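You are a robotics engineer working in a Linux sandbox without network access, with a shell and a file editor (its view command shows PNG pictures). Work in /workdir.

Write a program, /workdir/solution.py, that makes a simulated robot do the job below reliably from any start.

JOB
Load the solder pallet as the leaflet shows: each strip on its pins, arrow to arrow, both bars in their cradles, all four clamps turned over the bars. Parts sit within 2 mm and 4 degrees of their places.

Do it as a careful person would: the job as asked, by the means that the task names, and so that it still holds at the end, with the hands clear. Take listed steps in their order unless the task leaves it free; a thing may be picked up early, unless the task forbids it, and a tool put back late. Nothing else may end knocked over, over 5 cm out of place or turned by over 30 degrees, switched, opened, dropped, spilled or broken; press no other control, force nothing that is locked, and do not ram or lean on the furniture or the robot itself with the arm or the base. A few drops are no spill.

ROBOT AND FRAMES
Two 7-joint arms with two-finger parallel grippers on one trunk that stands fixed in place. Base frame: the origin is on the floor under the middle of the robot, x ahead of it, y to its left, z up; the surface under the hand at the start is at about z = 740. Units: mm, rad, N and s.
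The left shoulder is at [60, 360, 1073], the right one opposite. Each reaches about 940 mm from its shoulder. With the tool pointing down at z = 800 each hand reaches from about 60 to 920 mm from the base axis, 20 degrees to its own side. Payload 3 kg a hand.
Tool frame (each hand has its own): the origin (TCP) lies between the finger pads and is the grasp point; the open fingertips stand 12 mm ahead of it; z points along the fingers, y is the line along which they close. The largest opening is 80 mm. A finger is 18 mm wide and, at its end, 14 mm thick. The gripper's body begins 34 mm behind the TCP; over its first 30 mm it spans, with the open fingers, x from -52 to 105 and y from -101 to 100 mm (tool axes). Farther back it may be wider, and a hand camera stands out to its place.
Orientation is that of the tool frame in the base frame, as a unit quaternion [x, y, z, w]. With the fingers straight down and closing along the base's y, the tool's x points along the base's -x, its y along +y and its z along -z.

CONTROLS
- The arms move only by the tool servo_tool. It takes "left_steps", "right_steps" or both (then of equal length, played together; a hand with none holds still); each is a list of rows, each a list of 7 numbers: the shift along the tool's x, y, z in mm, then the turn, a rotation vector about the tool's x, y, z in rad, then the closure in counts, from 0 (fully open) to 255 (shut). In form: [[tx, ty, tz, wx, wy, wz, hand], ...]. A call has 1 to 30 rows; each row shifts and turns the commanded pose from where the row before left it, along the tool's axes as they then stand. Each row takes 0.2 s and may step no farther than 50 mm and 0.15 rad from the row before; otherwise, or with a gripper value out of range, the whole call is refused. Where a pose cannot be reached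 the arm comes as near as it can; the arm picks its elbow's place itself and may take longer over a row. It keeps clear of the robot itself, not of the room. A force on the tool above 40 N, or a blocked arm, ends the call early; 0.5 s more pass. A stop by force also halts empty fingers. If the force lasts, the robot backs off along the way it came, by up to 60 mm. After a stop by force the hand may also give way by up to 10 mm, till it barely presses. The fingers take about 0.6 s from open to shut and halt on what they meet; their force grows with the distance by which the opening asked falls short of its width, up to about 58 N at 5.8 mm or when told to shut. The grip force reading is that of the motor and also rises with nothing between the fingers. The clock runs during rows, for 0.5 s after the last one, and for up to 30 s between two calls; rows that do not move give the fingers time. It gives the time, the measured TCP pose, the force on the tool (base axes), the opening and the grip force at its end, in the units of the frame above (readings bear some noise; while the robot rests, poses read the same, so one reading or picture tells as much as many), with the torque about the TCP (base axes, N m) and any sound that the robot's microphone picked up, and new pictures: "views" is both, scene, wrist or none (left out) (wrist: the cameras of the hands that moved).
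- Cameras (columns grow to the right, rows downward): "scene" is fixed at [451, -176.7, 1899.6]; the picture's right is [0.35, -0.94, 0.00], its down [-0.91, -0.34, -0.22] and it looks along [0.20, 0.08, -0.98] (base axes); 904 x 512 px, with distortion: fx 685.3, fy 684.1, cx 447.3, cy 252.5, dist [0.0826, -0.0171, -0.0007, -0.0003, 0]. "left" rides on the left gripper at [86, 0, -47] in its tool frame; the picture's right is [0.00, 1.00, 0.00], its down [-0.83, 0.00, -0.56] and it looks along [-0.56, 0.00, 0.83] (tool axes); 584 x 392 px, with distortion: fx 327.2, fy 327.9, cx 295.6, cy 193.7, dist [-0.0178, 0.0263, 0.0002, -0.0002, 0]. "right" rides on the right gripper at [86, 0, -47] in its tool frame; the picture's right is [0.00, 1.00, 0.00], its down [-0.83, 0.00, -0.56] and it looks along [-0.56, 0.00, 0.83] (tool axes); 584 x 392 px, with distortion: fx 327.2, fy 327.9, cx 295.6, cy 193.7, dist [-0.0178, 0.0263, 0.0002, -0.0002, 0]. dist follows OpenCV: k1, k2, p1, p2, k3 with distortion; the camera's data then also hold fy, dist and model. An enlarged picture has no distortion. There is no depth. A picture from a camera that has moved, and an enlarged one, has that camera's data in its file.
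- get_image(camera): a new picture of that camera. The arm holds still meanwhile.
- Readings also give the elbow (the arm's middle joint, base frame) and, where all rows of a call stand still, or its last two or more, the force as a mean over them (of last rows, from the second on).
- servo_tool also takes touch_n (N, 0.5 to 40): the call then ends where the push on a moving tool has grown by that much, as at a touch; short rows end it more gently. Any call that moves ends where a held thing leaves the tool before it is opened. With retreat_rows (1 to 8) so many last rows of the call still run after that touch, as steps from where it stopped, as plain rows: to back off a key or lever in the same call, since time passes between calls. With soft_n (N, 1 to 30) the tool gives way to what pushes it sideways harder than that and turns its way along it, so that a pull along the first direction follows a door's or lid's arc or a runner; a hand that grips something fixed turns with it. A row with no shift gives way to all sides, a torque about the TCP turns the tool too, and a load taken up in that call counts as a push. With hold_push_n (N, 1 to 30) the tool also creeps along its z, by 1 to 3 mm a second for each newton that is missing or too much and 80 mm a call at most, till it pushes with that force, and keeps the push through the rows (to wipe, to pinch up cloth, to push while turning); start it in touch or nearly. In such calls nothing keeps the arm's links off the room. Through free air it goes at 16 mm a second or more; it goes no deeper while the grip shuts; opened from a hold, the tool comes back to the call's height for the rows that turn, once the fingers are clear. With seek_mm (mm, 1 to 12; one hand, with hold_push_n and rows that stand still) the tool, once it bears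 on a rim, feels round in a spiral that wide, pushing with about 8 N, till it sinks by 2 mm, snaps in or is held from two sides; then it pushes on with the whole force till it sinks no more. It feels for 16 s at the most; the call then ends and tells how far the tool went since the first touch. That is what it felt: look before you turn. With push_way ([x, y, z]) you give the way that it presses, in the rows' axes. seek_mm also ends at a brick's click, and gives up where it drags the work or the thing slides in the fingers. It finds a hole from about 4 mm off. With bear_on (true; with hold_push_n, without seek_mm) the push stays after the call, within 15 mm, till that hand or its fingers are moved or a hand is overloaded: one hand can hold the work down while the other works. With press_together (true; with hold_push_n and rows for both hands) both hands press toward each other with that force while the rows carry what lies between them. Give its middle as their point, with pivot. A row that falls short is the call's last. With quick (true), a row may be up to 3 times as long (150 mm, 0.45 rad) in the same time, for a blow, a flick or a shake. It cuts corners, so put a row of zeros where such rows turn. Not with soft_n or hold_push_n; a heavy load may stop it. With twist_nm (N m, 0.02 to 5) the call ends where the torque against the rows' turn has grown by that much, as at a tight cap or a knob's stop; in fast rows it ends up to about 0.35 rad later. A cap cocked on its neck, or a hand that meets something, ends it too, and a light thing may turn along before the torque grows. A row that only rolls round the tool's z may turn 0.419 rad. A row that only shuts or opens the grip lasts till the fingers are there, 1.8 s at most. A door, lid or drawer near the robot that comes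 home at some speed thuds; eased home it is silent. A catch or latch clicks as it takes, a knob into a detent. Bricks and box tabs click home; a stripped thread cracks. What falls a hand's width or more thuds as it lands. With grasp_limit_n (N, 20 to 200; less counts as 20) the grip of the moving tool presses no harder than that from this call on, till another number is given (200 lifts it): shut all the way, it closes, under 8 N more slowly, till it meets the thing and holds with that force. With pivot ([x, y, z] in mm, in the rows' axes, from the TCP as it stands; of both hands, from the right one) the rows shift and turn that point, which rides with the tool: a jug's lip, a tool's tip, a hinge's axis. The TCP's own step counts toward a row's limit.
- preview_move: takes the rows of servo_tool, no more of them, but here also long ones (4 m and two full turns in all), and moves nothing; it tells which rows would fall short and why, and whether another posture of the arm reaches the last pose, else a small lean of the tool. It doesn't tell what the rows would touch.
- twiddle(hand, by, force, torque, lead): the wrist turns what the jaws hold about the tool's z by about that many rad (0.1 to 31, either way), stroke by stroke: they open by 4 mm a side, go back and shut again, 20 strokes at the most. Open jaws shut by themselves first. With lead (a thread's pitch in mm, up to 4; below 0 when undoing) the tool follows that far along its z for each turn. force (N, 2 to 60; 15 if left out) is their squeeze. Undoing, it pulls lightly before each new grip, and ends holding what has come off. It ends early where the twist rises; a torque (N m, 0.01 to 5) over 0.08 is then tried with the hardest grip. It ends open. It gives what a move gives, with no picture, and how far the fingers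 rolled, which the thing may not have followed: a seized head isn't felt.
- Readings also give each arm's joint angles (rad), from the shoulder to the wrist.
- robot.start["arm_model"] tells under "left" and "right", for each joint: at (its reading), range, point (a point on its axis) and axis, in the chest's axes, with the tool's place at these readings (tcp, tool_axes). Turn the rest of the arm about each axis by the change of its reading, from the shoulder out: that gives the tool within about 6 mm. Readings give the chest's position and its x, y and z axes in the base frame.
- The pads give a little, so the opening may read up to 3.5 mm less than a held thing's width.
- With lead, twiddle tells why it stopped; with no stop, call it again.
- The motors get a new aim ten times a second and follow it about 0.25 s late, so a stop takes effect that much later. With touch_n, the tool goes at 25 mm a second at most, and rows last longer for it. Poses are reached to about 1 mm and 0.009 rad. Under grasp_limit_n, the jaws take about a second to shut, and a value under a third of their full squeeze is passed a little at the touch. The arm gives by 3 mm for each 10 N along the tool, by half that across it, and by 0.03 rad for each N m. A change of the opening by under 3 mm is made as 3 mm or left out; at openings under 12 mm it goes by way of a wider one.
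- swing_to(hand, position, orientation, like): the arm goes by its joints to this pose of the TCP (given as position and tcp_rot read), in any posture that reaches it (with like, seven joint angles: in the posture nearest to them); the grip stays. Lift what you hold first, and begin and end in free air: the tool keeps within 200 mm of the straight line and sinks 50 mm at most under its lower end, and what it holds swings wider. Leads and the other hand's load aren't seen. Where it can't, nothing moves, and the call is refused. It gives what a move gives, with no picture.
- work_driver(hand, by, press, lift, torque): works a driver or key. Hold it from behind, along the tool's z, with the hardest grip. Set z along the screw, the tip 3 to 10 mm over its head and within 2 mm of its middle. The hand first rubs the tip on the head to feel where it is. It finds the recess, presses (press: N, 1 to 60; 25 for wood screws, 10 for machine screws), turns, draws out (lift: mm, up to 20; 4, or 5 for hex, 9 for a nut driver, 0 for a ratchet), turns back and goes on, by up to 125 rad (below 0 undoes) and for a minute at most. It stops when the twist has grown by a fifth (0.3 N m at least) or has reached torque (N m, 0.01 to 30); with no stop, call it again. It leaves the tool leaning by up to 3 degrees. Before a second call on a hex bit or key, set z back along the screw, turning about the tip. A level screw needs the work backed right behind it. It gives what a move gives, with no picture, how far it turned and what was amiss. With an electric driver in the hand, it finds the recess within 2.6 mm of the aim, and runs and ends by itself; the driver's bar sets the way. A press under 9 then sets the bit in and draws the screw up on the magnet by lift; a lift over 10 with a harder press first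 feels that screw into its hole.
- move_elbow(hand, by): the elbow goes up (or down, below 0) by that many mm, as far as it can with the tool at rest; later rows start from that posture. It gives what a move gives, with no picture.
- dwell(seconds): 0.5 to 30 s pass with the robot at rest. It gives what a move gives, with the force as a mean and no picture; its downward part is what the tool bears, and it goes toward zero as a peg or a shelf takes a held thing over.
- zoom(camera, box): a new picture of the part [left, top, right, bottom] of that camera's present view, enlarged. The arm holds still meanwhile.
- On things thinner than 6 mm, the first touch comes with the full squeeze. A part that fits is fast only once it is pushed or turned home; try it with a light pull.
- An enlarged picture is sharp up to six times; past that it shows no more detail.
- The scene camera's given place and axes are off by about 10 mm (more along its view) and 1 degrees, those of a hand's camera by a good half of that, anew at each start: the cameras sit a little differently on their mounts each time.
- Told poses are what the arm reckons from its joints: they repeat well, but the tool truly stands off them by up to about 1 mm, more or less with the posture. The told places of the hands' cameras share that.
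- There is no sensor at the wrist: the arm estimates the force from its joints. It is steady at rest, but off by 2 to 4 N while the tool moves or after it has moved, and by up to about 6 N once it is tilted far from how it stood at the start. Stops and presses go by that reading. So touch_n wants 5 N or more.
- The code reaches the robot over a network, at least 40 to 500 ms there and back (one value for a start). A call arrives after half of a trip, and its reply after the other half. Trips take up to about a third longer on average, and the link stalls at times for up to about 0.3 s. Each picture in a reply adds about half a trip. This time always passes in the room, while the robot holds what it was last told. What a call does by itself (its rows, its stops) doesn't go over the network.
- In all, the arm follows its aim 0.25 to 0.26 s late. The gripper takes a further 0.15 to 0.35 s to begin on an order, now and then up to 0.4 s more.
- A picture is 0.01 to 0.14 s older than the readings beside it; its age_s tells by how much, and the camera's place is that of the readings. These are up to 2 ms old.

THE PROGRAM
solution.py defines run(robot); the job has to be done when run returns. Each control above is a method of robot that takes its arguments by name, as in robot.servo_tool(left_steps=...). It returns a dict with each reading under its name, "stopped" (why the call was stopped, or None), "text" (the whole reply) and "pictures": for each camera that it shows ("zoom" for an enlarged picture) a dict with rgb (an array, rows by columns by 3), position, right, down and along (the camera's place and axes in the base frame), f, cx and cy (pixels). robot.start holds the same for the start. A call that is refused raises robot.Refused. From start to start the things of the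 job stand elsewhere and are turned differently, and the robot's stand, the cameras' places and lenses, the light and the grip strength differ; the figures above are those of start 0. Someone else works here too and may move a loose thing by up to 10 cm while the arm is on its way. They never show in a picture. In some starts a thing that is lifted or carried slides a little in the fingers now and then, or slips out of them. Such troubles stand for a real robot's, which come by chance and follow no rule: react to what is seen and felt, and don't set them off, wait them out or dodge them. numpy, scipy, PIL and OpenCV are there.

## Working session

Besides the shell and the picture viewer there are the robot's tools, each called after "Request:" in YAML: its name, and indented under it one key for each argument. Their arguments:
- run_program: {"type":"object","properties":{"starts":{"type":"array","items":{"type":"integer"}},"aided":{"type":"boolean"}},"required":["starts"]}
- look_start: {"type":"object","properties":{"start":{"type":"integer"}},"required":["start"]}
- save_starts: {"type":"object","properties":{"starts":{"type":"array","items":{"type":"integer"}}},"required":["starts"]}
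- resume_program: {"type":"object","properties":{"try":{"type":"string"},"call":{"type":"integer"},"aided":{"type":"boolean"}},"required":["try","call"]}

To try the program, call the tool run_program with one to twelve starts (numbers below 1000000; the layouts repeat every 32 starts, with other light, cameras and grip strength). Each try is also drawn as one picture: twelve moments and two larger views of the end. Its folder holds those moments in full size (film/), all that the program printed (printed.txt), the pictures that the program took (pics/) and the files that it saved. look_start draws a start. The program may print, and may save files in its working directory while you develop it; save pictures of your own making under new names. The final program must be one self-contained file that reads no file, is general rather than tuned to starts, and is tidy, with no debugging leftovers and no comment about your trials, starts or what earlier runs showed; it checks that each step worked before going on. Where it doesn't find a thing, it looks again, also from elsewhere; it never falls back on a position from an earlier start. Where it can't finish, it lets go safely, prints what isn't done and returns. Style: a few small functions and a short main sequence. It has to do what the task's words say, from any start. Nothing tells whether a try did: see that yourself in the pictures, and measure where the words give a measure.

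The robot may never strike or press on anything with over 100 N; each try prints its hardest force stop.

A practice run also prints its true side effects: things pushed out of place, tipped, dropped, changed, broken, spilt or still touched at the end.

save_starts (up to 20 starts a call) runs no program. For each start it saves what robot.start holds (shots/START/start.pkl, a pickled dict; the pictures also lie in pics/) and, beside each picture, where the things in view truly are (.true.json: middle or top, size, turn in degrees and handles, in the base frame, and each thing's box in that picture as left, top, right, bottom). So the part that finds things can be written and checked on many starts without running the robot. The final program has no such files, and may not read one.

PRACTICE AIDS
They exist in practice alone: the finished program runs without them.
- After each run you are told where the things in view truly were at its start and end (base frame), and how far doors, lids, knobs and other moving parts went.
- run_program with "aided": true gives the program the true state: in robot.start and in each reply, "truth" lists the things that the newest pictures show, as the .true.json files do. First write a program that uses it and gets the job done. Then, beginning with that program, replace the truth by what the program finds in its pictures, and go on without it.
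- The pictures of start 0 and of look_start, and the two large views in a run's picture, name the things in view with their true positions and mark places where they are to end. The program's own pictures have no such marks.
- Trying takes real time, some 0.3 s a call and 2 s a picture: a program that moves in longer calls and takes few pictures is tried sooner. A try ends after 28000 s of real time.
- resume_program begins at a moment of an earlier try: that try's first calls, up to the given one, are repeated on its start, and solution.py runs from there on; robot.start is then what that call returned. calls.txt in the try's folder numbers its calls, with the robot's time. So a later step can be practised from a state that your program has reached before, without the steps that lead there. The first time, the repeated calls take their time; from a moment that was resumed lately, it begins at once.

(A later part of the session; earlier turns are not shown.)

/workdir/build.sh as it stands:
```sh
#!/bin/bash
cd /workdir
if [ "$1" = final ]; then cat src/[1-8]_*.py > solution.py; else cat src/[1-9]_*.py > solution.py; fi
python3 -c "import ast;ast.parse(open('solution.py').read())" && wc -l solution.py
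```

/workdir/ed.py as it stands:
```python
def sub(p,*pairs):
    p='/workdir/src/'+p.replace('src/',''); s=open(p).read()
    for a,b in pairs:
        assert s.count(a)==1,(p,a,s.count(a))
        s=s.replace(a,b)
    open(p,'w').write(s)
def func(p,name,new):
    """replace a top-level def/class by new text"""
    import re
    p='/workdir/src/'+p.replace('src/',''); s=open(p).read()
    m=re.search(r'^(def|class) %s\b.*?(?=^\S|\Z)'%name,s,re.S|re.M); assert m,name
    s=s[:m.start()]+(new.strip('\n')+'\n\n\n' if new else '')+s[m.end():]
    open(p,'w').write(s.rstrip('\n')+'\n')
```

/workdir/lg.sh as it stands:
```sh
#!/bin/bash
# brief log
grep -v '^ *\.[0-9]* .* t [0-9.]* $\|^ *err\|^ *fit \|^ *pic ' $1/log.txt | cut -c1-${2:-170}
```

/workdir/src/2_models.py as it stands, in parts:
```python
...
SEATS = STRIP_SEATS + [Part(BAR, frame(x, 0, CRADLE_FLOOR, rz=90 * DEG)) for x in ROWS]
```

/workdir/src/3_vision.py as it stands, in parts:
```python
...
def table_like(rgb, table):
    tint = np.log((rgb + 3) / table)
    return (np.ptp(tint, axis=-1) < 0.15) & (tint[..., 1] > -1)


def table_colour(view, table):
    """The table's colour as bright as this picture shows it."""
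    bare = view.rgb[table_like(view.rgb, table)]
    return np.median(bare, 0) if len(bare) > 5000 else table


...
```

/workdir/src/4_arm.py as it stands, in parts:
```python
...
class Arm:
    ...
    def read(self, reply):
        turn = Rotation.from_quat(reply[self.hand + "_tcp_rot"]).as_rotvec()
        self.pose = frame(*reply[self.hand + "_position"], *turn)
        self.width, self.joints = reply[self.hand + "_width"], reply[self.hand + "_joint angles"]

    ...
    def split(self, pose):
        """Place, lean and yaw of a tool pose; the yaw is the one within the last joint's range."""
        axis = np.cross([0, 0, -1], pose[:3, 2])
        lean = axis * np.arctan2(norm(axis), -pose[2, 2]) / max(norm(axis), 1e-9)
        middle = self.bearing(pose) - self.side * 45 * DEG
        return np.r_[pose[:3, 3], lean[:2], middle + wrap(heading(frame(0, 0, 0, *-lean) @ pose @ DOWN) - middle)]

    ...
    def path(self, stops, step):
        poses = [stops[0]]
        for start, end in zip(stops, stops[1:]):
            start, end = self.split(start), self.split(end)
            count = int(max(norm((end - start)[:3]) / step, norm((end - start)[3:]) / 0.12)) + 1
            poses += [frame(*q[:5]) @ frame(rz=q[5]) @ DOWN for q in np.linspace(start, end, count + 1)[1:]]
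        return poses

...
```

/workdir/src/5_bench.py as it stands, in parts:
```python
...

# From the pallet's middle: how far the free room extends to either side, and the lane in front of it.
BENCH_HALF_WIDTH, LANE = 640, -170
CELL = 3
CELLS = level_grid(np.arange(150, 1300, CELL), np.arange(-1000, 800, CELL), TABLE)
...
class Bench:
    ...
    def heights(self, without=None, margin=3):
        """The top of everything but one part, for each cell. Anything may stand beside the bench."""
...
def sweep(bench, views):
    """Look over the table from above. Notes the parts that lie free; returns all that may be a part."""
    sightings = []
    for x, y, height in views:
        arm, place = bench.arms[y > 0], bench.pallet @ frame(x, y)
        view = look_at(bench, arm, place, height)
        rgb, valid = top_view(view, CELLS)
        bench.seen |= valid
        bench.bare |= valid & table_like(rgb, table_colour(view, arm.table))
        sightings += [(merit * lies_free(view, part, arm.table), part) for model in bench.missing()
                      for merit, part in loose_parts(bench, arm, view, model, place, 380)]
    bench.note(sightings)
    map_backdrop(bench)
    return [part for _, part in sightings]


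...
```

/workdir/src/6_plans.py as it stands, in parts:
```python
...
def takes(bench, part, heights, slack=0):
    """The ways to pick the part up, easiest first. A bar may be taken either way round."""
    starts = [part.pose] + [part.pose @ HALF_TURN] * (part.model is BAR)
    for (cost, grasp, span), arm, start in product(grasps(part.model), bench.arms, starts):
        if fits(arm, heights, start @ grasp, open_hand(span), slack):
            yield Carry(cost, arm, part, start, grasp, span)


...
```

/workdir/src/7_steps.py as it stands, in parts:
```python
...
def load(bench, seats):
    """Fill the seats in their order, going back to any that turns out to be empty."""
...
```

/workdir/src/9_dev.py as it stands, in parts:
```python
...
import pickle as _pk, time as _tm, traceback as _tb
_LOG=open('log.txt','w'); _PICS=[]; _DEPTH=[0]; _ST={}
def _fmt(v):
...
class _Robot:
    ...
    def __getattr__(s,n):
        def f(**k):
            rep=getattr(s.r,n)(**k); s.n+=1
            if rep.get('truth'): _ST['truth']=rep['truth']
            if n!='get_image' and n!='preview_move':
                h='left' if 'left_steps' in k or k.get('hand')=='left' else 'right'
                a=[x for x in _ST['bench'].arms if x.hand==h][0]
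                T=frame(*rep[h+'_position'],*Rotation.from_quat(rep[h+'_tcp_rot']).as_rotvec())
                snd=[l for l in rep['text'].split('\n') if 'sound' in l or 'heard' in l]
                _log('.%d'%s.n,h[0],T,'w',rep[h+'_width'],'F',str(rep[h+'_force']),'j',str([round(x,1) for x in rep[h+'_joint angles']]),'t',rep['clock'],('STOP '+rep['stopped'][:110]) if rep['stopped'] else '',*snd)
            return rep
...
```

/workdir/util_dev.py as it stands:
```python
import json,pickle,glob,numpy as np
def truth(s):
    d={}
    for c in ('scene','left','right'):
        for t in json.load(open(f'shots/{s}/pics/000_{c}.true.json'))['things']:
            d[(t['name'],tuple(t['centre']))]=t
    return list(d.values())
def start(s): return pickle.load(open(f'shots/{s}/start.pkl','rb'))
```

View /workdir/pics/t6.png

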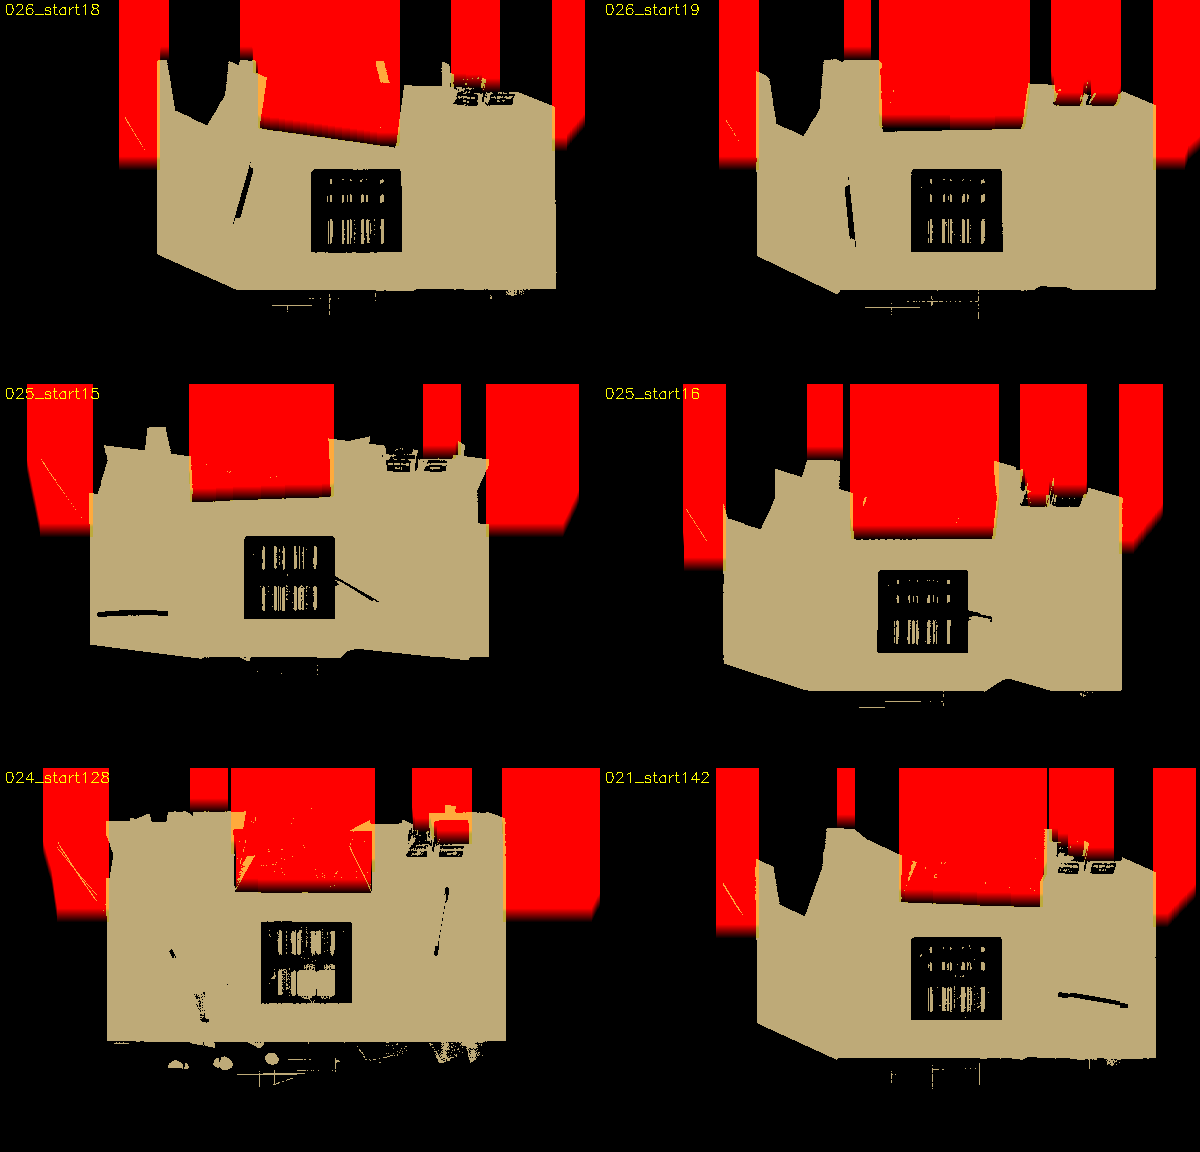

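```bash
cd /workdir && python3 - <<'EOF'
from ed import *
sub('5_bench.py',("""# From the pallet's middle: how far the free room extends to either side, and the lane in front of it.
BENCH_HALF_WIDTH, LANE = 640, -170""","""# From the pallet's middle: how far the free room extends sideways and backwards, and the lane in front.
BENCH_HALF_WIDTH, BENCH_DEPTH, LANE = 640, 285, -170"""),
("""        bench.bare |= valid & table_like(rgb, table_colour(view, arm.table))
""","""        bench.bare |= (valid & table_like(rgb, table_colour(view, arm.table))
                       & (CELLS[..., 0] < bench.pallet[0, 3] + BENCH_DEPTH))
"""))
EOF
./build.sh; grep -n "TOSS 6" -B12 runs/026_start18/log.txt | grep "^[0-9]*- *\.[0-9]" | cut -c1-60 | head -3; grep -A8 "TOSS 6" runs/026_start18/log.txt | cut -c1-130; grep -A8 "TOSS 7" runs/026_start19/log.txt | cut -c1-130
```

```text
1521 solution.py
497-    .155 r [477.0 -39.7 847.6 h75.3 t0.0] w 22.10 F [-0.
500-    .157 r [478.6 -40.9 779.2 h75.9 t0.0] w 22.10 F [0.7
502-    .158 r [478.6 -39.4 758.2 h76.4 t0.0] w 22.10 F [0.2
  TOSS 6
  .161 r [478.6 -39.3 882.7 h76.4 t0.1] w 13.70 F [-0.8, -0.5, -0.5] j [0.3, 0.3, 0.3, 2.3, -0.1, 0.6, -0.6] t 390.60 
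  .162 r [690.1 61.0 869.6 h0.2 t80.2] w 13.70 F [1.1, -3.3, 2.6] j [-0.2, 1.1, 0.9, 1.5, 1.1, 0.7, -0.8] t 395.60 
  .163 r [690.1 61.2 869.6 h0.1 t80.1] w 70.10 F [1.1, -3.2, 3.9] j [-0.2, 1.1, 0.9, 1.5, 1.1, 0.7, -0.8] t 397.70 
  .164 r [690.1 61.9 949.9 h0.1 t80.1] w 70.10 F [-0.6, -4.2, 1.1] j [-0.3, 1.0, 0.9, 1.6, 1.1, 0.7, -0.7] t 400.40 
  >set_aside  right
  <set_aside None 0.0s
  >survey 
    >check_seats 
  TOSS 7
  .232 r [572.3 169.7 881.6 h18.2 t0.3] w 13.50 F [-0.8, 1.4, -2.3] j [0.7, 0.8, 0.1, 1.4, -0.1, 1.0, 0.5] t 504.90 
  .233 r [629.1 29.8 864.8 h-0.2 t70.1] w 13.50 F [0.8, -1.5, -1.1] j [-0.5, 1.2, 1.1, 1.9, 0.7, 0.4, -0.6] t 508.40 
  .234 r [629.3 29.9 865.4 h-0.2 t70.0] w 70.00 F [1.0, -1.7, -0.5] j [-0.5, 1.2, 1.1, 1.9, 0.7, 0.4, -0.6] t 510.10 
  .235 r [628.7 29.6 944.4 h-0.2 t70.0] w 70.00 F [0.7, -3.6, -1.9] j [-0.5, 1.0, 1.2, 1.9, 0.8, 0.4, -0.5] t 512.40 
  >set_aside  right
  <set_aside None 0.0s
  >survey 
    >check_seats 
```

```bash
cd /workdir && sed -i 's/^TOSS=.*/TOSS={}/' src/9_dev.py && ./build.sh
```

```text
1521 solution.py
```

Request:
resume_program:
  try: "026_start19"
  call: 235

```text
start 19: the program ran to its end; ended at 6609 s after 1330 calls; force stops 0; side effects: none; picture: runs/027_start19/film.png
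truly, at the start (base frame, mm): green socket strip middle [502.0, -217.0, 748.0], turned -172.0 degrees; green socket strip middle [638.0, -532.0, 748.0], turned 166.0 degrees; green socket strip middle [637.0, -31.0, 748.0], turned 97.0 degrees; blue socket strip middle [571.0, -508.0, 748.0], turned 176.0 degrees; blue socket strip middle [488.0, -80.0, 748.0], turned -2.0 degrees; blue socket strip middle [492.0, -344.0, 748.0], turned -11.0 degrees; hold-down bar middle [606.0, 182.0, 749.0], turned -162.0 degrees; hold-down bar middle [835.0, -580.0, 749.0], turned -168.0 degrees; front right turn clamp middle [608.0, -389.0, 774.0], turned to 0.0 degrees (shut 0.0, open 90.0); front left turn clamp middle [608.0, -151.0, 774.0], turned to 0.0 degrees (shut 0.0, open 90.0); black solder pallet middle [665.0, -270.0, 752.0], turned -90.0 degrees; back right turn clamp middle [728.0, -389.0, 774.0], turned to 0.0 degrees (shut 0.0, open 90.0); back left turn clamp middle [728.0, -151.0, 774.0], turned to 0.0 degrees (shut 0.0, open 90.0)
truly, at the end (base frame, mm): green socket strip middle [606.0, -212.0, 751.0], turned -90.0 degrees; green socket strip middle [605.0, -328.0, 751.0], turned -90.0 degrees; green socket strip middle [605.0, -270.0, 751.0], turned -90.0 degrees; blue socket strip middle [725.0, -270.0, 751.0], turned -90.0 degrees; blue socket strip middle [725.0, -328.0, 751.0], turned -90.0 degrees; blue socket strip middle [726.0, -212.0, 751.0], turned -90.0 degrees; hold-down bar middle [659.0, 50.0, 747.0], turned -174.0 degrees; hold-down bar middle [725.0, -271.0, 769.0], turned -90.0 degrees; front right turn clamp middle [608.0, -389.0, 774.0], turned to 0.0 degrees (shut 0.0, open 90.0); sealed lead carton middle [742.0, 666.0,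 1000.0], turned -87.0 degrees; back right turn clamp middle [728.0, -390.0, 774.0], turned to 0.0 degrees (shut 0.0, open 90.0); black solder pallet middle [665.0, -270.0, 752.0], turned -90.0 degrees
truly, parts that move: front right turn clamp turns from 0 (shut) to 90 (open) degrees: 0 at the start, 0 to 0 on the way, 0 at the end; front left turn clamp turns from 0 (shut) to 90 (open) degrees: 0 at the start, 0 to 0 on the way, 0 at the end; back right turn clamp turns from 0 (shut) to 90 (open) degrees: 0 at the start, 0 to 0 on the way, 0 at the end; back left turn clamp turns from 0 (shut) to 90 (open) degrees: 0 at the start, 0 to 0 on the way, 0 at the end
Stopped: a blue strip could not be put in its place
Not done: a blue strip is not in its place; a blue strip is not in its place; a blue strip is not in its place; a green strip is not in its place; a green strip is not in its place; a green strip is not in its place; a bar is not in its place; a bar is not in its place; a clamp is not turned over its bar; a clamp is not turned over its bar; a clamp is not turned over its bar; a clamp is not turned over its bar
```

```bash
cd /workdir; ./lg.sh runs/027_start19 150 | head -50 | grep -v "is_seated"; grep "fit \|is_seated" runs/027_start19/log.txt | head -24
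```

```text
>search_pallet 
<search_pallet  0.3s
>calibrate  left
  <fit_mount 0.63 0.0s
<calibrate None 2.1s
>calibrate  right
  >search_pallet 
  <search_pallet  0.3s
  >search_pallet 
  <search_pallet  0.3s
  <fit_mount 0.61 0.0s
<calibrate None 7.2s
>survey 
  >check_seats 
    >search_pallet 
    <search_pallet  0.3s
    <track_pallet None 0.1s
    <track_pallet None 0.1s
    <track_pallet None 0.1s
    <track_pallet None 0.1s
  <check_seats None 0.8s
  >sweep  ((0 -350 400) (0 -120 400) (0 120 400) (0 350 400))
    noted missing blue strip green strip bar
  <sweep (blue strip[724.5 -327.0 740.0 h0.0 t0.0] blue strip[692.5 -293.0 740.0 h96.0 t0.0] green strip[604.5 -329.0 740.0 h0.0 t0.0] green strip[606
  noted blue stripOVER[724.0 -271.9 748.0 h0.3 t1.8] blue strip[725.2 -329.2 743.5 h0.2 t0.5] blue stripOVER[724.8 -213.7 747.3 h0.6 t1.0] missing gre
  noted missing green strip bar
  noted green strip[604.5 -271.7 743.4 h0.1 t0.5] green strip[604.8 -213.3 743.4 h0.4 t0.4] green strip[605.2 -329.2 743.1 h0.2 t0.6] missing bar
  noted missing bar
  >sweep  ((-130 440 300) (130 440 300) (-130 240 300) (130 240 300) (-130 50 300) (130 50 300) (-130 -50 300) (130 -50 300) (-130 -240 300))
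    noted missing bar
  <sweep (barOVER[658.5 51.1 740.0 h6.2 t0.0] barOVER[659.9 50.3 740.0 h6.2 t0.0] barOVER[658.2 50.5 740.0 h6.3 t0.0] bar[678.0 -140.1 740.0 h0.0 t0.0
  noted missing bar
  noted missing bar
  noted missing bar
  noted missing bar
  noted missing bar
  noted missing bar
  noted missing bar
<survey None 155.5s
>load  (blue strip[60.0 58.0 2.8 h0.0 t0.0] blue strip[60.0 0.0 2.8 h0.0 t0.0] blue strip[60.0 -58.0 2.8 h0.0 t0.0] green strip[-60.0 58.0 2.8 h0.0 t0
  <plan Carry(right blue strip[725.2 -329.2 743.5 h0.2 t0.5] [24.0 0.0 22.6 h0.0 t0.0] w22 c2.0 None) 0.0s
  >pick  Carry(right blue strip[725.2 -329.2 743.5 h0.2 t0.5] [24.0 0.0 22.6 h0.0 t0.0] w22 c2.0 None)
    <spot_again False 8.1s
    >survey 
      >check_seats 
        >search_pallet 
        <search_pallet  0.3s
        <track_pallet None 0.1s
        <track_pallet None 0.1s
        <track_pallet None 0.1s
      fit pallet [665.1 -272.3 740.0 h0.3 t0.0] 0.67 0.39 65 5068
      fit pallet [665.1 -272.3 740.0 h0.3 t0.0] 0.67 0.38 64 5054
      fit pallet [665.1 -272.5 740.0 h0.3 t0.0] 0.65 0.36 60 4664
      fit pallet [665.1 -272.5 740.0 h0.3 t0.0] 0.65 0.36 60 4669
      fit pallet [664.9 -271.2 740.3 h0.3 t0.0] 0.71 0.26 36 3363
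      fit pallet [664.9 -271.2 740.2 h0.3 t0.0] 0.71 0.28 38 3419
      fit pallet [665.2 -271.5 740.1 h0.6 t0.0] 0.56 0.30 47 3722
      fit pallet [665.2 -271.5 740.1 h0.5 t0.0] 0.58 0.33 51 3840
          fit pallet [665.0 -272.5 740.2 h0.3 t0.0] 0.64 0.38 64 4960
          fit pallet [665.0 -272.5 740.2 h0.3 t0.0] 0.64 0.38 64 4959
          fit pallet [664.9 -272.4 740.1 h0.3 t0.0] 0.64 0.36 58 4468
          fit pallet [664.9 -272.5 740.1 h0.3 t0.0] 0.63 0.36 58 4465
          fit pallet [665.1 -271.6 740.1 h0.3 t0.0] 0.69 0.27 37 3377
          fit pallet [665.1 -271.6 740.2 h0.3 t0.0] 0.68 0.28 38 3362
          fit pallet [665.1 -271.5 740.1 h0.5 t0.0] 0.61 0.30 46 4005
          fit pallet [665.0 -271.4 740.2 h0.4 t0.0] 0.65 0.27 42 4120
          fit pallet [665.0 -272.4 740.0 h0.3 t0.0] 0.66 0.39 66 5117
          fit pallet [665.0 -272.4 740.0 h0.3 t0.0] 0.66 0.39 65 5114
          fit pallet [664.9 -272.5 740.1 h0.3 t0.0] 0.65 0.37 61 4972
          fit pallet [664.9 -272.5 740.1 h0.3 t0.0] 0.65 0.37 61 4992
          fit pallet [664.8 -271.5 740.3 h0.3 t0.0] 0.67 0.27 37 3560
          fit pallet [664.8 -271.5 740.3 h0.3 t0.0] 0.65 0.27 37 3523
          fit pallet [664.8 -271.7 740.1 h0.5 t0.0] 0.65 0.29 44 4062
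          fit pallet [664.8 -271.8 740.1 h0.4 t0.0] 0.65 0.29 45 4043
```

```bash
cd /workdir && cat >> src/9_dev.py <<'EOF'
RESUME=None
if RESUME:
    def calibrate(bench,arm):
        arm.mount,arm.gains,arm.table=map(np.array,RESUME[arm.hand]); bench.filled={SEATS[i] for i in RESUME['filled']}
EOF
sed -i 's/rep=getattr(s.r,n)(\*\*k); s.n+=1/rep=getattr(s.r,n)(**k); s.n+=1\n            if s.n>CAP: raise SystemError("cap")/; s/^_LOG=open/CAP=800; _LOG=open/' src/9_dev.py && cat > mkresume.py <<'EOF'
import pickle,sys,re
s=open('src/9_dev.py').read(); v=None
if len(sys.argv)>1:
    R=pickle.load(open('runs/%s/pics.pkl'%sys.argv[1],'rb')); v={'filled':[int(c) for c in sys.argv[2]]}
    for p in R['pics']:
        if p['table'] is not None: v[p['hand']]=[[float(x) for x in p[k]] for k in ('mount','gains','table')]
open('src/9_dev.py','w').write(re.sub(r'^RESUME=.*','RESUME=%r'%v,s,flags=re.M))
EOF
python3 - <<'EOF'
import glob,re,numpy as np
o=[]
for f in glob.glob('/workdir/runs/01[69]*/log.txt')+glob.glob('/workdir/runs/02[0-6]*/log.txt'):
    L=open(f).read().split('\n'); cur=[]
    for l in L:
        m=re.match(r' *fit pallet \[(\S+) (\S+) \S+ h(\S+) \S+ (\S+) (\S+) (\d+) (\d+)',l)
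        if m: cur.append(list(map(float,m.groups())))
        if '<track_pallet' in l and cur:
            b=max(cur,key=lambda c:c[-1]); o.append((b[3],b[4],b[5],'None' in l,f.split('/')[-2])); cur=[]
print(len(o)); print(*sorted(x for x in o if x[1]<0.62 or x[0]<0.6),sep='\n')
EOF
```

```text
780
(0.38, 1.0, 96.0, False, '016_start123')
(0.39, 0.97, 67.0, False, '019_start140')
(0.4, 0.93, 65.0, False, '019_start133')
(0.41, 0.96, 74.0, False, '021_start142')
(0.42, 0.92, 58.0, False, '019_start138')
(0.46, 0.98, 62.0, False, '024_start128')
(0.47, 0.97, 67.0, False, '025_start15')
(0.48, 0.99, 67.0, False, '026_start18')
(0.49, 0.94, 49.0, False, '016_start99')
(0.49, 0.99, 66.0, False, '019_start128')
(0.5, 0.86, 126.0, False, '016_start99')
(0.52, 0.95, 59.0, False, '019_start129')
(0.53, 0.97, 59.0, False, '016_start113')
(0.53, 0.99, 103.0, False, '019_start140')
(0.56, 0.99, 83.0, False, '019_start136')
(0.57, 0.92, 71.0, False, '019_start135')
(0.57, 0.95, 79.0, False, '025_start16')
(0.57, 0.95, 125.0, False, '016_start123')
(0.57, 0.96, 46.0, False, '026_start19')
(0.58, 0.95, 146.0, False, '025_start15')
(0.58, 0.97, 92.0, False, '026_start18')
(0.58, 0.99, 77.0, False, '025_start16')
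```

```bash
cd /workdir && python3 mkresume.py 026_start19 0123456 && sed -i 's/^CAP=800/CAP=200/' src/9_dev.py && ./build.sh
```

```text
1526 solution.py
```

Request:
resume_program:
  try: "026_start19"
  call: 235

```text
start 19: the program ran to its end; ended at 846 s after 128 calls; force stops 0; side effects: none; picture: runs/028_start19/film.png
truly, at the start (base frame, mm): green socket strip middle [502.0, -217.0, 748.0], turned -172.0 degrees; green socket strip middle [638.0, -532.0, 748.0], turned 166.0 degrees; green socket strip middle [637.0, -31.0, 748.0], turned 97.0 degrees; blue socket strip middle [571.0, -508.0, 748.0], turned 176.0 degrees; blue socket strip middle [488.0, -80.0, 748.0], turned -2.0 degrees; blue socket strip middle [492.0, -344.0, 748.0], turned -11.0 degrees; hold-down bar middle [606.0, 182.0, 749.0], turned -162.0 degrees; hold-down bar middle [835.0, -580.0, 749.0], turned -168.0 degrees; front right turn clamp middle [608.0, -389.0, 774.0], turned to 0.0 degrees (shut 0.0, open 90.0); front left turn clamp middle [608.0, -151.0, 774.0], turned to 0.0 degrees (shut 0.0, open 90.0); black solder pallet middle [665.0, -270.0, 752.0], turned -90.0 degrees; back right turn clamp middle [728.0, -389.0, 774.0], turned to 0.0 degrees (shut 0.0, open 90.0); back left turn clamp middle [728.0, -151.0, 774.0], turned to 0.0 degrees (shut 0.0, open 90.0)
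truly, at the end (base frame, mm): green socket strip middle [605.0, -212.0, 751.0], turned -92.0 degrees; green socket strip middle [602.0, -327.0, 751.0], turned -92.0 degrees; green socket strip middle [603.0, -270.0, 751.0], turned -92.0 degrees; blue socket strip middle [723.0, -273.0, 751.0], turned -92.0 degrees; blue socket strip middle [722.0, -331.0, 751.0], turned -92.0 degrees; blue socket strip middle [725.0, -216.0, 751.0], turned -92.0 degrees; hold-down bar middle [603.0, -269.0, 769.0], turned -92.0 degrees; hold-down bar middle [723.0, -274.0, 769.0], turned -92.0 degrees; front right turn clamp middle [599.0, -386.0, 774.0], turned to 89.9 degrees (shut 0.0, open 90.0); sealed lead carton middle [742.0, 666.0, 1000.0], turned -87.0 degrees; back right turn clamp middle [719.0, -390.0, 774.0], turned to 90.0 degrees (shut 0.0, open 90.0); black solder pallet middle [663.0, -272.0, 752.0], turned -92.0 degrees
truly, parts that move: front right turn clamp turns from 0 (shut) to 90 (open) degrees: 0 at the start, 0 to 89.9 on the way, 89.9 at the end; front left turn clamp turns from 0 (shut) to 90 (open) degrees: 0 at the start, 0 to 90 on the way, 90 at the end; back right turn clamp turns from 0 (shut) to 90 (open) degrees: 0 at the start, 0 to 90 on the way, 90 at the end; back left turn clamp turns from 0 (shut) to 90 (open) degrees: 0 at the start, 0 to 90 on the way, 90 at the end
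The pallet is loaded and clamped.
```

```bash
cd /workdir && awk '/<plan/{f=1} /close_clamp/{f=0} f' runs/028_start19/log.txt | grep -v "fit \|err \|is_seated\|pic " | cut -c1-165 | head -60
```

```text
  <plan Carry(right barOVER[658.5 49.3 740.0 h6.1 t0.0] [-60.0 0.0 15.0 h0.0 t0.0] w19 c0.0 None) 0.0s
  >pick  Carry(right barOVER[658.5 49.3 740.0 h6.1 t0.0] [-60.0 0.0 15.0 h0.0 t0.0] w19 c0.0 None)
    .19 l [379.5 430.5 1049.8 h0.0 t0.3] w 80.00 F [-0.9, 0.7, -0.9] j [-0.1, -0.7, -0.1, 2.8, -0.1, 1.1, -0.2] t 572.80 
    .20 l [379.7 430.0 1049.8 h-0.0 t0.3] w 80.00 F [-1.9, 0.7, -0.2] j [-0.1, -0.7, -0.1, 2.8, -0.1, 1.1, -0.1] t 573.70 
    .21 r [597.6 43.0 843.7 h6.3 t0.4] w 27.80 F [-0.7, 1.5, -1.2] j [0.4, 0.7, 0.3, 1.7, -0.3, 0.8, 0.7] t 578.20 
    <spot_again True 3.3s
    .23 r [598.4 42.3 777.4 h6.2 t0.3] w 27.80 F [-1.2, 1.5, 0.2] j [0.4, 0.8, 0.3, 1.7, -0.3, 0.7, 0.7] t 585.30 
    .24 r [598.6 43.0 755.0 h6.2 t0.3] w 27.80 F [-1.3, 0.7, 0.7] j [0.4, 0.9, 0.3, 1.7, -0.3, 0.7, 0.7] t 588.00 
    .25 r [598.6 42.9 755.1 h6.2 t0.3] w 18.30 F [-1.4, 0.7, 0.5] j [0.4, 0.9, 0.3, 1.7, -0.3, 0.7, 0.7] t 589.10 
    .26 r [598.0 42.8 779.9 h6.2 t0.4] w 18.30 F [-0.8, 1.4, -3.3] j [0.4, 0.8, 0.3, 1.7, -0.3, 0.7, 0.7] t 590.60 
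  <pick True 3.3s
  >turn_over  right
    .27 r [597.6 42.0 880.0 h6.2 t0.4] w 18.30 F [-1.4, 1.8, -2.8] j [0.4, 0.6, 0.3, 1.7, -0.2, 0.8, 0.7] t 593.30 
    .28 r [589.1 -61.4 980.0 h90.0 t0.4] w 18.30 F [0.3, 2.3, -2.1] j [-0.1, 0.3, 0.7, 2.0, -0.2, 0.9, -0.9] t 597.10 
    .29 l [482.1 58.4 970.4 h-89.8 t89.9] w 60.00 F [-0.5, -2.6, -0.9] j [0.6, 0.1, 0.3, 2.6, -2.2, 1.4, 1.2] t 603.80 
    .30 l [582.3 59.2 970.8 h-89.8 t89.8] w 60.00 F [-0.2, -2.4, -1.0] j [0.5, 0.3, 0.2, 2.4, -2.4, 1.2, 1.2] t 608.70 
    .31 l [582.3 59.2 970.7 h90.2 t89.8] w 13.60 F [-0.6, -2.2, 0.1] j [0.5, 0.3, 0.2, 2.4, -2.4, 1.2, 1.2] t 610.20 
    .32 r [589.4 -61.0 979.6 h90.0 t0.4] w 44.30 F [-1.2, 2.5, -0.5] j [-0.1, 0.3, 0.7, 1.9, -0.2, 0.9, -0.9] t 611.50 
    .33 r [589.3 -61.2 1079.5 h90.0 t0.5] w 44.30 F [-0.9, 1.2, -1.5] j [-0.1, 0.2, 0.7, 1.8, -0.1, 1.1, -1.0] t 613.70 
    >set_aside  left
      >put_down  left [570.0 90.0 740.0 h30.0 t0.0]
        .34 r [377.4 -430.4 1048.2 h-0.2 t0.3] w 44.30 F [-1.5, 2.5, -0.5] j [-0.5, -0.7, 0.2, 2.8, 0.2, 1.1, -0.4] t 619.00 
        .35 r [379.9 -430.3 1050.1 h0.1 t0.1] w 44.30 F [-1.0, 1.6, -0.6] j [-0.1, -0.7, -0.1, 2.8, -0.1, 1.1, -0.1] t 620.50 
        .36 l [622.6 121.9 780.2 h-149.9 t0.5] w 13.60 F [-0.2, 0.4, -0.6] j [-0.1, 0.7, 0.5, 1.9, -0.6, 0.6, -1.8] t 625.00 
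        <find_held [571.0 91.6 764.4 h30.1 t0.5] 0.2s
        slide bar [-0.0, 0.28, -1.73, -0.0, -0.0, 0.0]
        .38 l [621.7 120.3 756.4 h-149.9 t0.2] w 13.60 F [-1.9, 1.0, 3.3] j [-0.1, 0.8, 0.5, 1.9, -0.6, 0.6, -1.8] t 629.10 
        .39 l [621.3 119.6 754.5 h-150.0 t0.5] w 18.60 F [-1.6, 0.2, -0.2] j [-0.1, 0.8, 0.5, 1.9, -0.6, 0.6, -1.8] t 630.70 
        .40 l [621.4 120.4 804.2 h-150.0 t0.5] w 18.60 F [-0.5, 1.0, -0.2] j [-0.2, 0.7, 0.6, 1.9, -0.6, 0.7, -1.8] t 632.60 
      <put_down True 0.3s
    <set_aside None 0.3s
  <turn_over None 0.3s
  >set_aside  right
  <set_aside None 0.0s
  >survey 
    >check_seats 
      >search_pallet 
        .41 l [381.0 430.0 1051.7 h0.1 t0.6] w 18.60 F [-1.5, 0.3, -0.6] j [-0.5, -0.7, 0.2, 2.7, 0.2, 1.1, -0.4] t 639.40 
        .42 l [381.2 429.6 1051.6 h0.1 t0.6] w 18.60 F [-1.6, 0.8, -1.1] j [-0.5, -0.7, 0.2, 2.7, 0.2, 1.1, -0.4] t 640.30 
        .43 l [380.0 430.3 1049.5 h0.1 t0.3] w 18.60 F [-0.9, 1.8, 0.2] j [-0.1, -0.7, -0.1, 2.8, -0.1, 1.1, -0.1] t 641.80 
        .44 r [572.1 -284.7 1058.8 h8.0 t9.8] w 80.00 F [-1.5, 1.8, -2.2] j [0.0, 0.0, 0.1, 2.0, -0.0, 1.2, 0.0] t 645.30 
      <search_pallet  0.4s
      .46 r [742.5 -269.3 857.1 h7.5 t19.8] w 80.00 F [-0.5, 1.9, -1.2] j [0.1, 0.9, 0.1, 1.2, -0.1, 1.4, 0.0] t 648.80 
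      <track_pallet [665.0 -271.9 739.3 h0.1 t0.0] 0.1s
      .48 r [622.3 -269.7 856.7 h9.0 t19.9] w 80.00 F [1.1, 1.9, -1.7] j [0.1, 0.5, 0.1, 1.8, -0.1, 1.1, 0.0] t 651.60 
      <track_pallet [664.6 -271.5 739.5 h0.0 t0.0] 0.1s
    <check_seats None 1.0s
    >sweep  ((0 -350 400) (0 -120 400) (0 120 400) (0 350 400))
      .50 r [569.9 -580.6 1079.2 h-23.3 t10.0] w 80.00 F [-0.4, 1.5, -1.4] j [-0.3, 0.1, -0.2, 1.9, 0.0, 1.3, -0.0] t 655.70 
      .52 r [561.8 -385.9 1079.0 h-3.1 t9.9] w 80.00 F [-0.4, 0.4, -1.5] j [-0.1, -0.0, 0.0, 2.1, 0.0, 1.3, 0.0] t 666.80 
      .54 r [379.7 -429.7 1049.8 h-0.0 t0.2] w 80.00 F [-0.3, 0.9, -1.1] j [-0.1, -0.7, -0.1, 2.8, -0.1, 1.1, -0.1] t 676.70 
      .55 r [379.9 -429.6 1049.9 h0.0 t0.1] w 80.00 F [0.1, 1.0, -0.7] j [-0.1, -0.7, -0.1, 2.8, -0.1, 1.1, -0.1] t 677.60 
      .56 l [585.5 -85.5 1081.3 h-40.2 t9.7] w 79.80 F [-1.2, 1.1, -0.5] j [0.4, 0.6, 0.4, 1.2, -0.2, 1.6, 0.1] t 681.90 
      .58 l [570.6 121.7 1080.4 h-24.8 t10.0] w 79.80 F [-1.1, 0.2, 0.3] j [0.1, 0.2, 0.3, 1.8, -0.0, 1.3, 0.0] t 692.20 
      noted bar[570.6 89.7 740.0 h30.3 t0.0] missing
    <sweep (bar[906.9 -387.5 740.0 h92.0 t0.0] bar[862.9 -867.5 740.0 h0.0 t0.0] bar[990.9 -345.5 740.0 h16.0 t0.0] bar[646.9 -867.5 740.0 h0.0 t0.0] bar[988.9 -373.
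  <survey None 26.7s
  <plan Carry(right bar[570.6 89.7 740.0 h30.3 t0.0] [-36.0 0.0 18.0 h0.0 t0.0] w14 c0.0 None) 0.0s
  >pick  Carry(right bar[570.6 89.7 740.0 h30.3 t0.0] [-36.0 0.0 18.0 h0.0 t0.0] w14 c0.0 None)
    .60 l [380.0 430.1 1050.1 h-0.3 t0.3] w 79.80 F [-1.3, 0.9, -0.1] j [-0.1, -0.7, -0.1, 2.8, -0.1, 1.1, -0.2] t 700.40 
```

View /workdir/runs/028_start19/film.png

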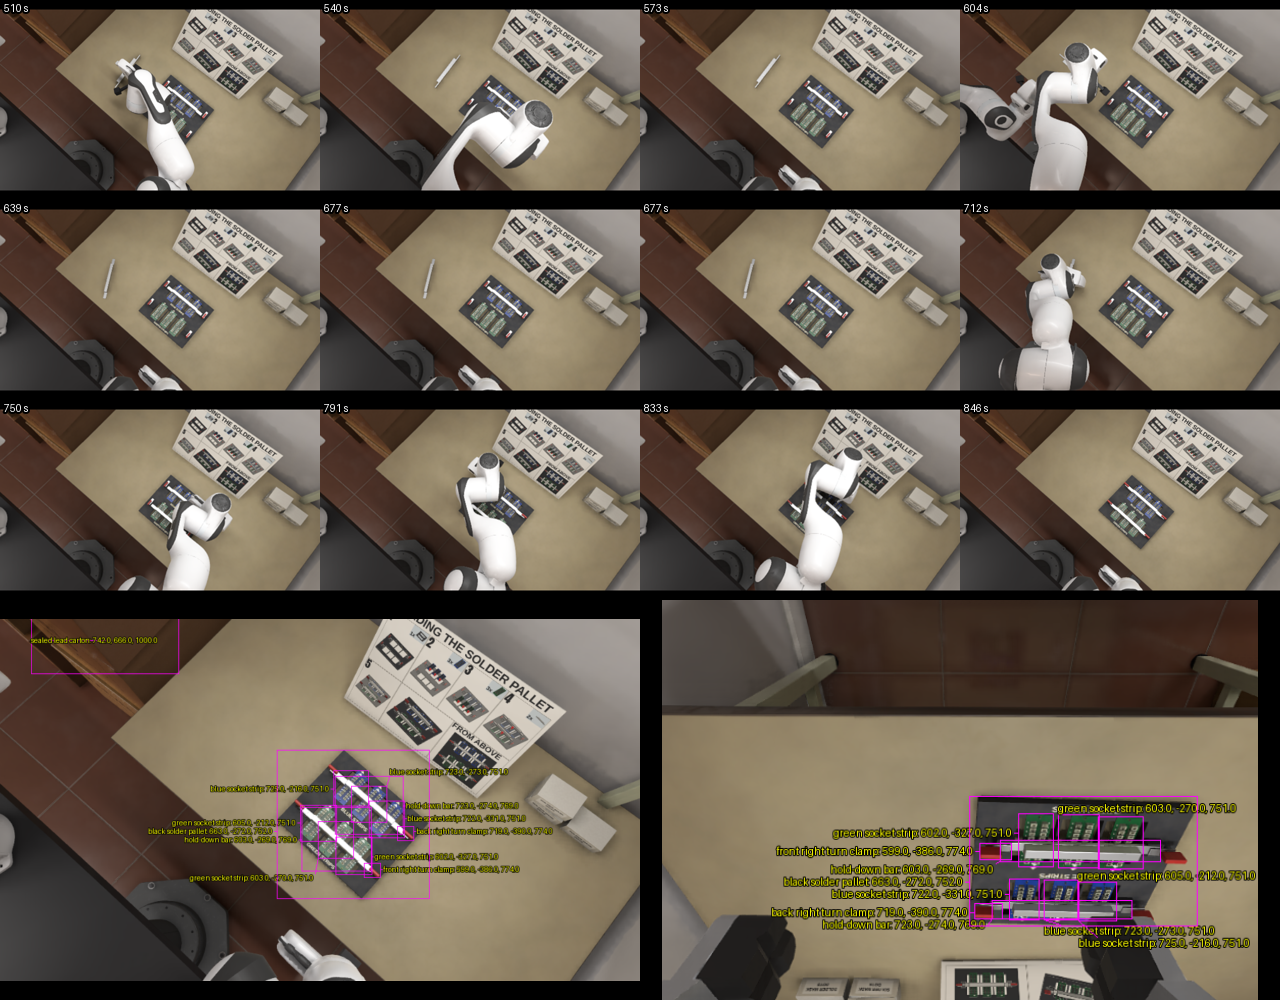

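```bash
cd /workdir && python3 mkresume.py && sed -i 's/^CAP=200/CAP=650/; s/^TOSS=.*/TOSS={1:(65,75,None),4:(-115,120,None),6:(-75,125,None),7:(75,125,None)}/' src/9_dev.py && cat >> src/9_dev.py <<'EOF'
LEFT=True
_pd=plan_direct
def plan_direct(bench,part,seat):
    if LEFT and part.model is not seat.model and int(bench.pallet[1,3]+5)%100<50:
        t=next((t for t in takes(bench,part,bench.heights(part)) if t.arm.hand=='left'),None)
        if t: return t
    return _pd(bench,part,seat)
EOF
./build.sh; python3 - <<'EOF'
import sys; sys.path.insert(0,'/workdir')
from util_dev import truth
for s in (21,22,23,24,25,26,28,29,31): print(s,[x['centre'][:2] for x in truth(s) if 'pallet' in x['name']],end=' ')
EOF
```

```text
1533 solution.py
21 [[665.0, -70.0]] 22 [[665.0, -120.0]] 23 [[665.0, -170.0]] 24 [[715.0, -120.0]] 25 [[715.0, -170.0]] 26 [[715.0, -70.0]] 28 [[665.0, -270.0]] 29 [[665.0, -220.0]] 31 [[665.0, -170.0]] 
```

Request:
run_program:
  starts: [21,22]

```text
start 21: the program ran to its end; ended at 2044 s after 642 calls; force stops 0; side effects: pal bar2 on the floor; picture: runs/029_start21/film.png
truly, at the start (base frame, mm): green socket strip middle [508.0, 204.0, 748.0], turned -47.0 degrees; green socket strip middle [690.0, -305.0, 748.0], turned -45.0 degrees; green socket strip middle [803.0, 305.0, 748.0], turned 171.0 degrees; blue socket strip middle [521.0, -263.0, 748.0], turned 82.0 degrees; blue socket strip middle [656.0, 171.0, 748.0], turned 91.0 degrees; blue socket strip middle [510.0, -365.0, 748.0], turned 110.0 degrees; hold-down bar middle [564.0, 314.0, 749.0], turned 11.0 degrees; hold-down bar middle [629.0, -465.0, 749.0], turned -117.0 degrees; front left turn clamp middle [608.0, 49.0, 774.0], turned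 to 0.0 degrees (shut 0.0, open 90.0); black solder pallet middle [665.0, -70.0, 752.0], turned -90.0 degrees; back left turn clamp middle [728.0, 49.0, 774.0], turned to 0.0 degrees (shut 0.0, open 90.0); front right turn clamp middle [608.0, -189.0, 774.0], turned to 0.0 degrees (shut 0.0, open 90.0); back right turn clamp middle [728.0, -189.0, 774.0], turned to 0.0 degrees (shut 0.0, open 90.0); leaflet middle [955.0, -88.0, 873.0], turned -81.0 degrees
truly, at the end (base frame, mm): green socket strip middle [605.0, -12.0, 751.0], turned -90.0 degrees; green socket strip middle [605.0, -71.0, 751.0], turned -90.0 degrees; green socket strip middle [605.0, -128.0, 751.0], turned -90.0 degrees; blue socket strip middle [725.0, -71.0, 751.0], turned -90.0 degrees; blue socket strip middle [725.0, -13.0, 751.0], turned -90.0 degrees; blue socket strip middle [725.0, -128.0, 751.0], turned -90.0 degrees; hold-down bar middle [725.0, -71.0, 769.0], turned 90.0 degrees; hold-down bar middle [511.0, 286.0, 7.0], turned 144.0 degrees; front right turn clamp middle [608.0, -189.0, 774.0], turned to 0.0 degrees (shut 0.0, open 90.0)
truly, parts that move: front left turn clamp turns from 0 (shut) to 90 (open) degrees: 0 at the start, 0 to 0 on the way, 0 at the end; back left turn clamp turns from 0 (shut) to 90 (open) degrees: 0 at the start, 0 to 0 on the way, 0 at the end; front right turn clamp turns from 0 (shut) to 90 (open) degrees: 0 at the start, 0 to 0 on the way, 0 at the end; back right turn clamp turns from 0 (shut) to 90 (open) degrees: 0 at the start, 0 to 0 on the way, 0 at the end
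Stopped: a bar could not be put in its place
Not done: a bar is not in its place; a clamp is not turned over its bar; a clamp is not turned over its bar; a clamp is not turned over its bar; a clamp is not turned over its bar

start 22: the program ran to its end; ended at 1729 s after 516 calls; force stops 0; side effects: pal bar1 on the floor; picture: runs/029_start22/film.png
truly, at the start (base frame, mm): green socket strip middle [479.0, 40.0, 748.0], turned -178.0 degrees; green socket strip middle [815.0, -349.0, 748.0], turned -125.0 degrees; green socket strip middle [680.0, 321.0, 748.0], turned 54.0 degrees; blue socket strip middle [645.0, -535.0, 748.0], turned 72.0 degrees; blue socket strip middle [634.0, 182.0, 748.0], turned -172.0 degrees; blue socket strip middle [607.0, -339.0, 748.0], turned -62.0 degrees; hold-down bar middle [531.0, 151.0, 749.0], turned -90.0 degrees; hold-down bar middle [649.0, -460.0, 749.0], turned -3.0 degrees; front right turn clamp middle [608.0, -239.0, 774.0], turned to 0.0 degrees (shut 0.0, open 90.0); black solder pallet middle [665.0, -120.0, 752.0], turned -90.0 degrees; front left turn clamp middle [608.0, -1.0, 774.0], turned to 0.0 degrees (shut 0.0, open 90.0); back right turn clamp middle [728.0, -239.0, 774.0], turned to 0.0 degrees (shut 0.0, open 90.0); back left turn clamp middle [728.0, -1.0, 774.0], turned to 0.0 degrees (shut 0.0, open 90.0); leaflet middle [980.0, -147.0, 873.0], turned -89.0 degrees
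truly, at the end (base frame, mm): green socket strip middle [605.0, -62.0, 751.0], turned -90.0 degrees; green socket strip middle [605.0, -120.0, 751.0], turned -90.0 degrees; green socket strip middle [605.0, -178.0, 751.0], turned -90.0 degrees; blue socket strip middle [725.0, -120.0, 751.0], turned -90.0 degrees; blue socket strip middle [725.0, -62.0, 751.0], turned -90.0 degrees; blue socket strip middle [725.0, -178.0, 751.0], turned -90.0 degrees; hold-down bar middle [374.0, -273.0, 9.0], turned 71.0 degrees; hold-down bar middle [725.0, -121.0, 769.0], turned -90.0 degrees; front right turn clamp middle [608.0, -239.0, 774.0], turned to 0.0 degrees (shut 0.0, open 90.0)
truly, parts that move: front right turn clamp turns from 0 (shut) to 90 (open) degrees: 0 at the start, 0 to 0 on the way, 0 at the end; front left turn clamp turns from 0 (shut) to 90 (open) degrees: 0 at the start, 0 to 0 on the way, 0 at the end; back right turn clamp turns from 0 (shut) to 90 (open) degrees: 0 at the start, 0 to 0 on the way, 0 at the end; back left turn clamp turns from 0 (shut) to 90 (open) degrees: 0 at the start, 0 to 0 on the way, 0 at the end
Stopped: a bar could not be put in its place
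Not done: a bar is not in its place; a clamp is not turned over its bar; a clamp is not turned over its bar; a clamp is not turned over its bar; a clamp is not turned over its bar
```

```bash
cd /workdir && for r in 21 22; do grep "TOSS\|<plan\|turn_over\|pick False\|seat_part False\|STOP\|put_down False\|spot_again False\|<drag" runs/029_start$r/log.txt | sed 's/ F \[.*\] t / t /' | cut -c1-150; echo; done
```

```text
  <plan Carry(left blue strip[651.9 170.8 739.7 h1.6 t0.0] [0.0 0.0 22.6 h0.0 t0.0] w22 c0.0 None) 0.0s
  <plan Carry(right blue strip[521.8 -263.6 739.7 h172.3 t0.0] [0.0 0.0 22.6 h0.0 t0.0] w22 c0.0 None) 0.0s
  <pick False 32.2s
  <plan Carry(right blue strip[592.1 -290.2 739.7 h-8.7 t0.0] [0.0 0.0 22.6 h0.0 t0.0] w22 c0.0 None) 0.0s
  TOSS 1
  <plan Carry(left blue strip[659.5 226.0 739.7 h152.4 t0.0] [0.0 0.0 22.6 h0.0 t0.0] w22 c0.0 None) 0.0s
  <plan Carry(right blue strip[509.3 -365.9 739.7 h-159.0 t0.0] [0.0 0.0 22.6 h180.0 t0.0] w22 c0.0 None) 0.0s
    .158 r [723.6 -127.5 765.4 h-179.9 t0.4] w 20.50 t 413.00 STOP stopped in row 10 (right hand): the force on the tool changed by as much as was ask
  <plan Carry(right green strip[509.4 203.3 739.7 h43.7 t0.0] [0.0 0.0 22.6 h0.0 t0.0] w22 c0.0 None) 0.0s
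  <plan Carry(right green strip[691.3 -302.6 739.7 h45.4 t0.0] [0.0 0.0 22.6 h0.0 t0.0] w22 c0.0 None) 0.0s
  TOSS 4
  <plan Carry(right green strip[579.1 -294.6 739.7 h-112.1 t0.0] [0.0 0.0 22.6 h180.0 t0.0] w22 c0.0 None) 0.0s
  <pick False 0.5s
  <plan Carry(right green stripOVER[579.4 -295.5 739.7 h67.6 t0.0] [-24.0 0.0 14.0 h0.0 t0.0] w34 c0.0 None) 0.0s
  >turn_over  right
  <turn_over None 0.5s
  <plan Carry(right green strip[626.5 120.4 739.7 h-0.1 t0.0] [0.0 0.0 22.6 h0.0 t0.0] w22 c0.0 None) 0.0s
  <plan Carry(left green strip[802.9 304.4 739.7 h-99.9 t0.0] [0.0 0.0 22.6 h0.0 t0.0] w22 c0.0 None) 0.0s
  <plan Carry(right bar[630.1 -464.0 739.7 h63.4 t0.0] [-36.0 0.0 18.0 h0.0 t0.0] w14 c0.0 None) 0.0s
  TOSS 6
  <plan Carry(left bar[564.9 313.3 739.7 h11.5 t0.0] [36.0 -0.0 18.0 h180.0 t0.0] w14 c0.0 None) 0.0s
  <plan None 0.0s
  <plan None 0.0s
  <plan None 0.0s
  <plan Drag(right barOVER[763.8 -227.5 758.6 h96.6 t35.1] [777.0 -226.8 783.7 h-169.4 t15.0] [-53.9 -95.9 -0.0 h0.0 t0.0]) 0.1s
    <spot_again False 3.6s
  <drag None 145.9s
  <plan None 0.0s

  <plan Carry(left blue strip[634.1 180.9 739.8 h-81.9 t0.0] [0.0 0.0 22.6 h0.0 t0.0] w22 c0.0 None) 0.0s
  <plan Carry(right blue strip[603.0 -341.4 739.8 h27.6 t0.0] [0.0 0.0 22.6 h0.0 t0.0] w22 c0.0 None) 0.0s
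  TOSS 1
  <plan Carry(right blue strip[646.2 -534.9 739.8 h162.3 t0.0] [0.0 0.0 22.6 h0.0 t0.0] w22 c0.0 None) 0.0s
  <plan Carry(left blue strip[727.6 208.0 739.8 h57.1 t0.0] [-24.0 0.0 25.3 h180.0 t25.0] w22 c7.0 None) 0.0s
  <plan Carry(left green strip[479.1 39.1 739.8 h-88.6 t0.0] [0.0 0.0 22.6 h0.0 t0.0] w22 c0.0 None) 0.0s
  <plan Carry(right green strip[817.4 -349.6 739.8 h-34.7 t0.0] [0.0 0.0 22.6 h0.0 t0.0] w22 c0.0 None) 0.0s
  TOSS 4
  <plan Carry(right green strip[625.2 -147.2 748.9 h15.1 t7.6] [0.0 0.0 22.6 h0.0 t0.0] w22 c0.0 None) 0.0s
  <plan Carry(left green strip[679.7 321.1 739.8 h144.4 t0.0] [0.0 0.0 22.6 h180.0 t0.0] w22 c0.0 None) 0.0s
  <plan Carry(right bar[530.5 150.1 739.8 h89.6 t0.0] [-36.0 0.0 18.0 h0.0 t0.0] w14 c0.0 None) 0.0s
  TOSS 6
  <plan Carry(right bar[649.1 -460.3 739.8 h177.6 t0.0] [-36.0 0.0 18.0 h0.0 t0.0] w14 c0.0 None) 0.0s
  <plan None 0.0s
  <plan None 0.0s
  <plan None 0.0s
  <plan None 0.0s
```

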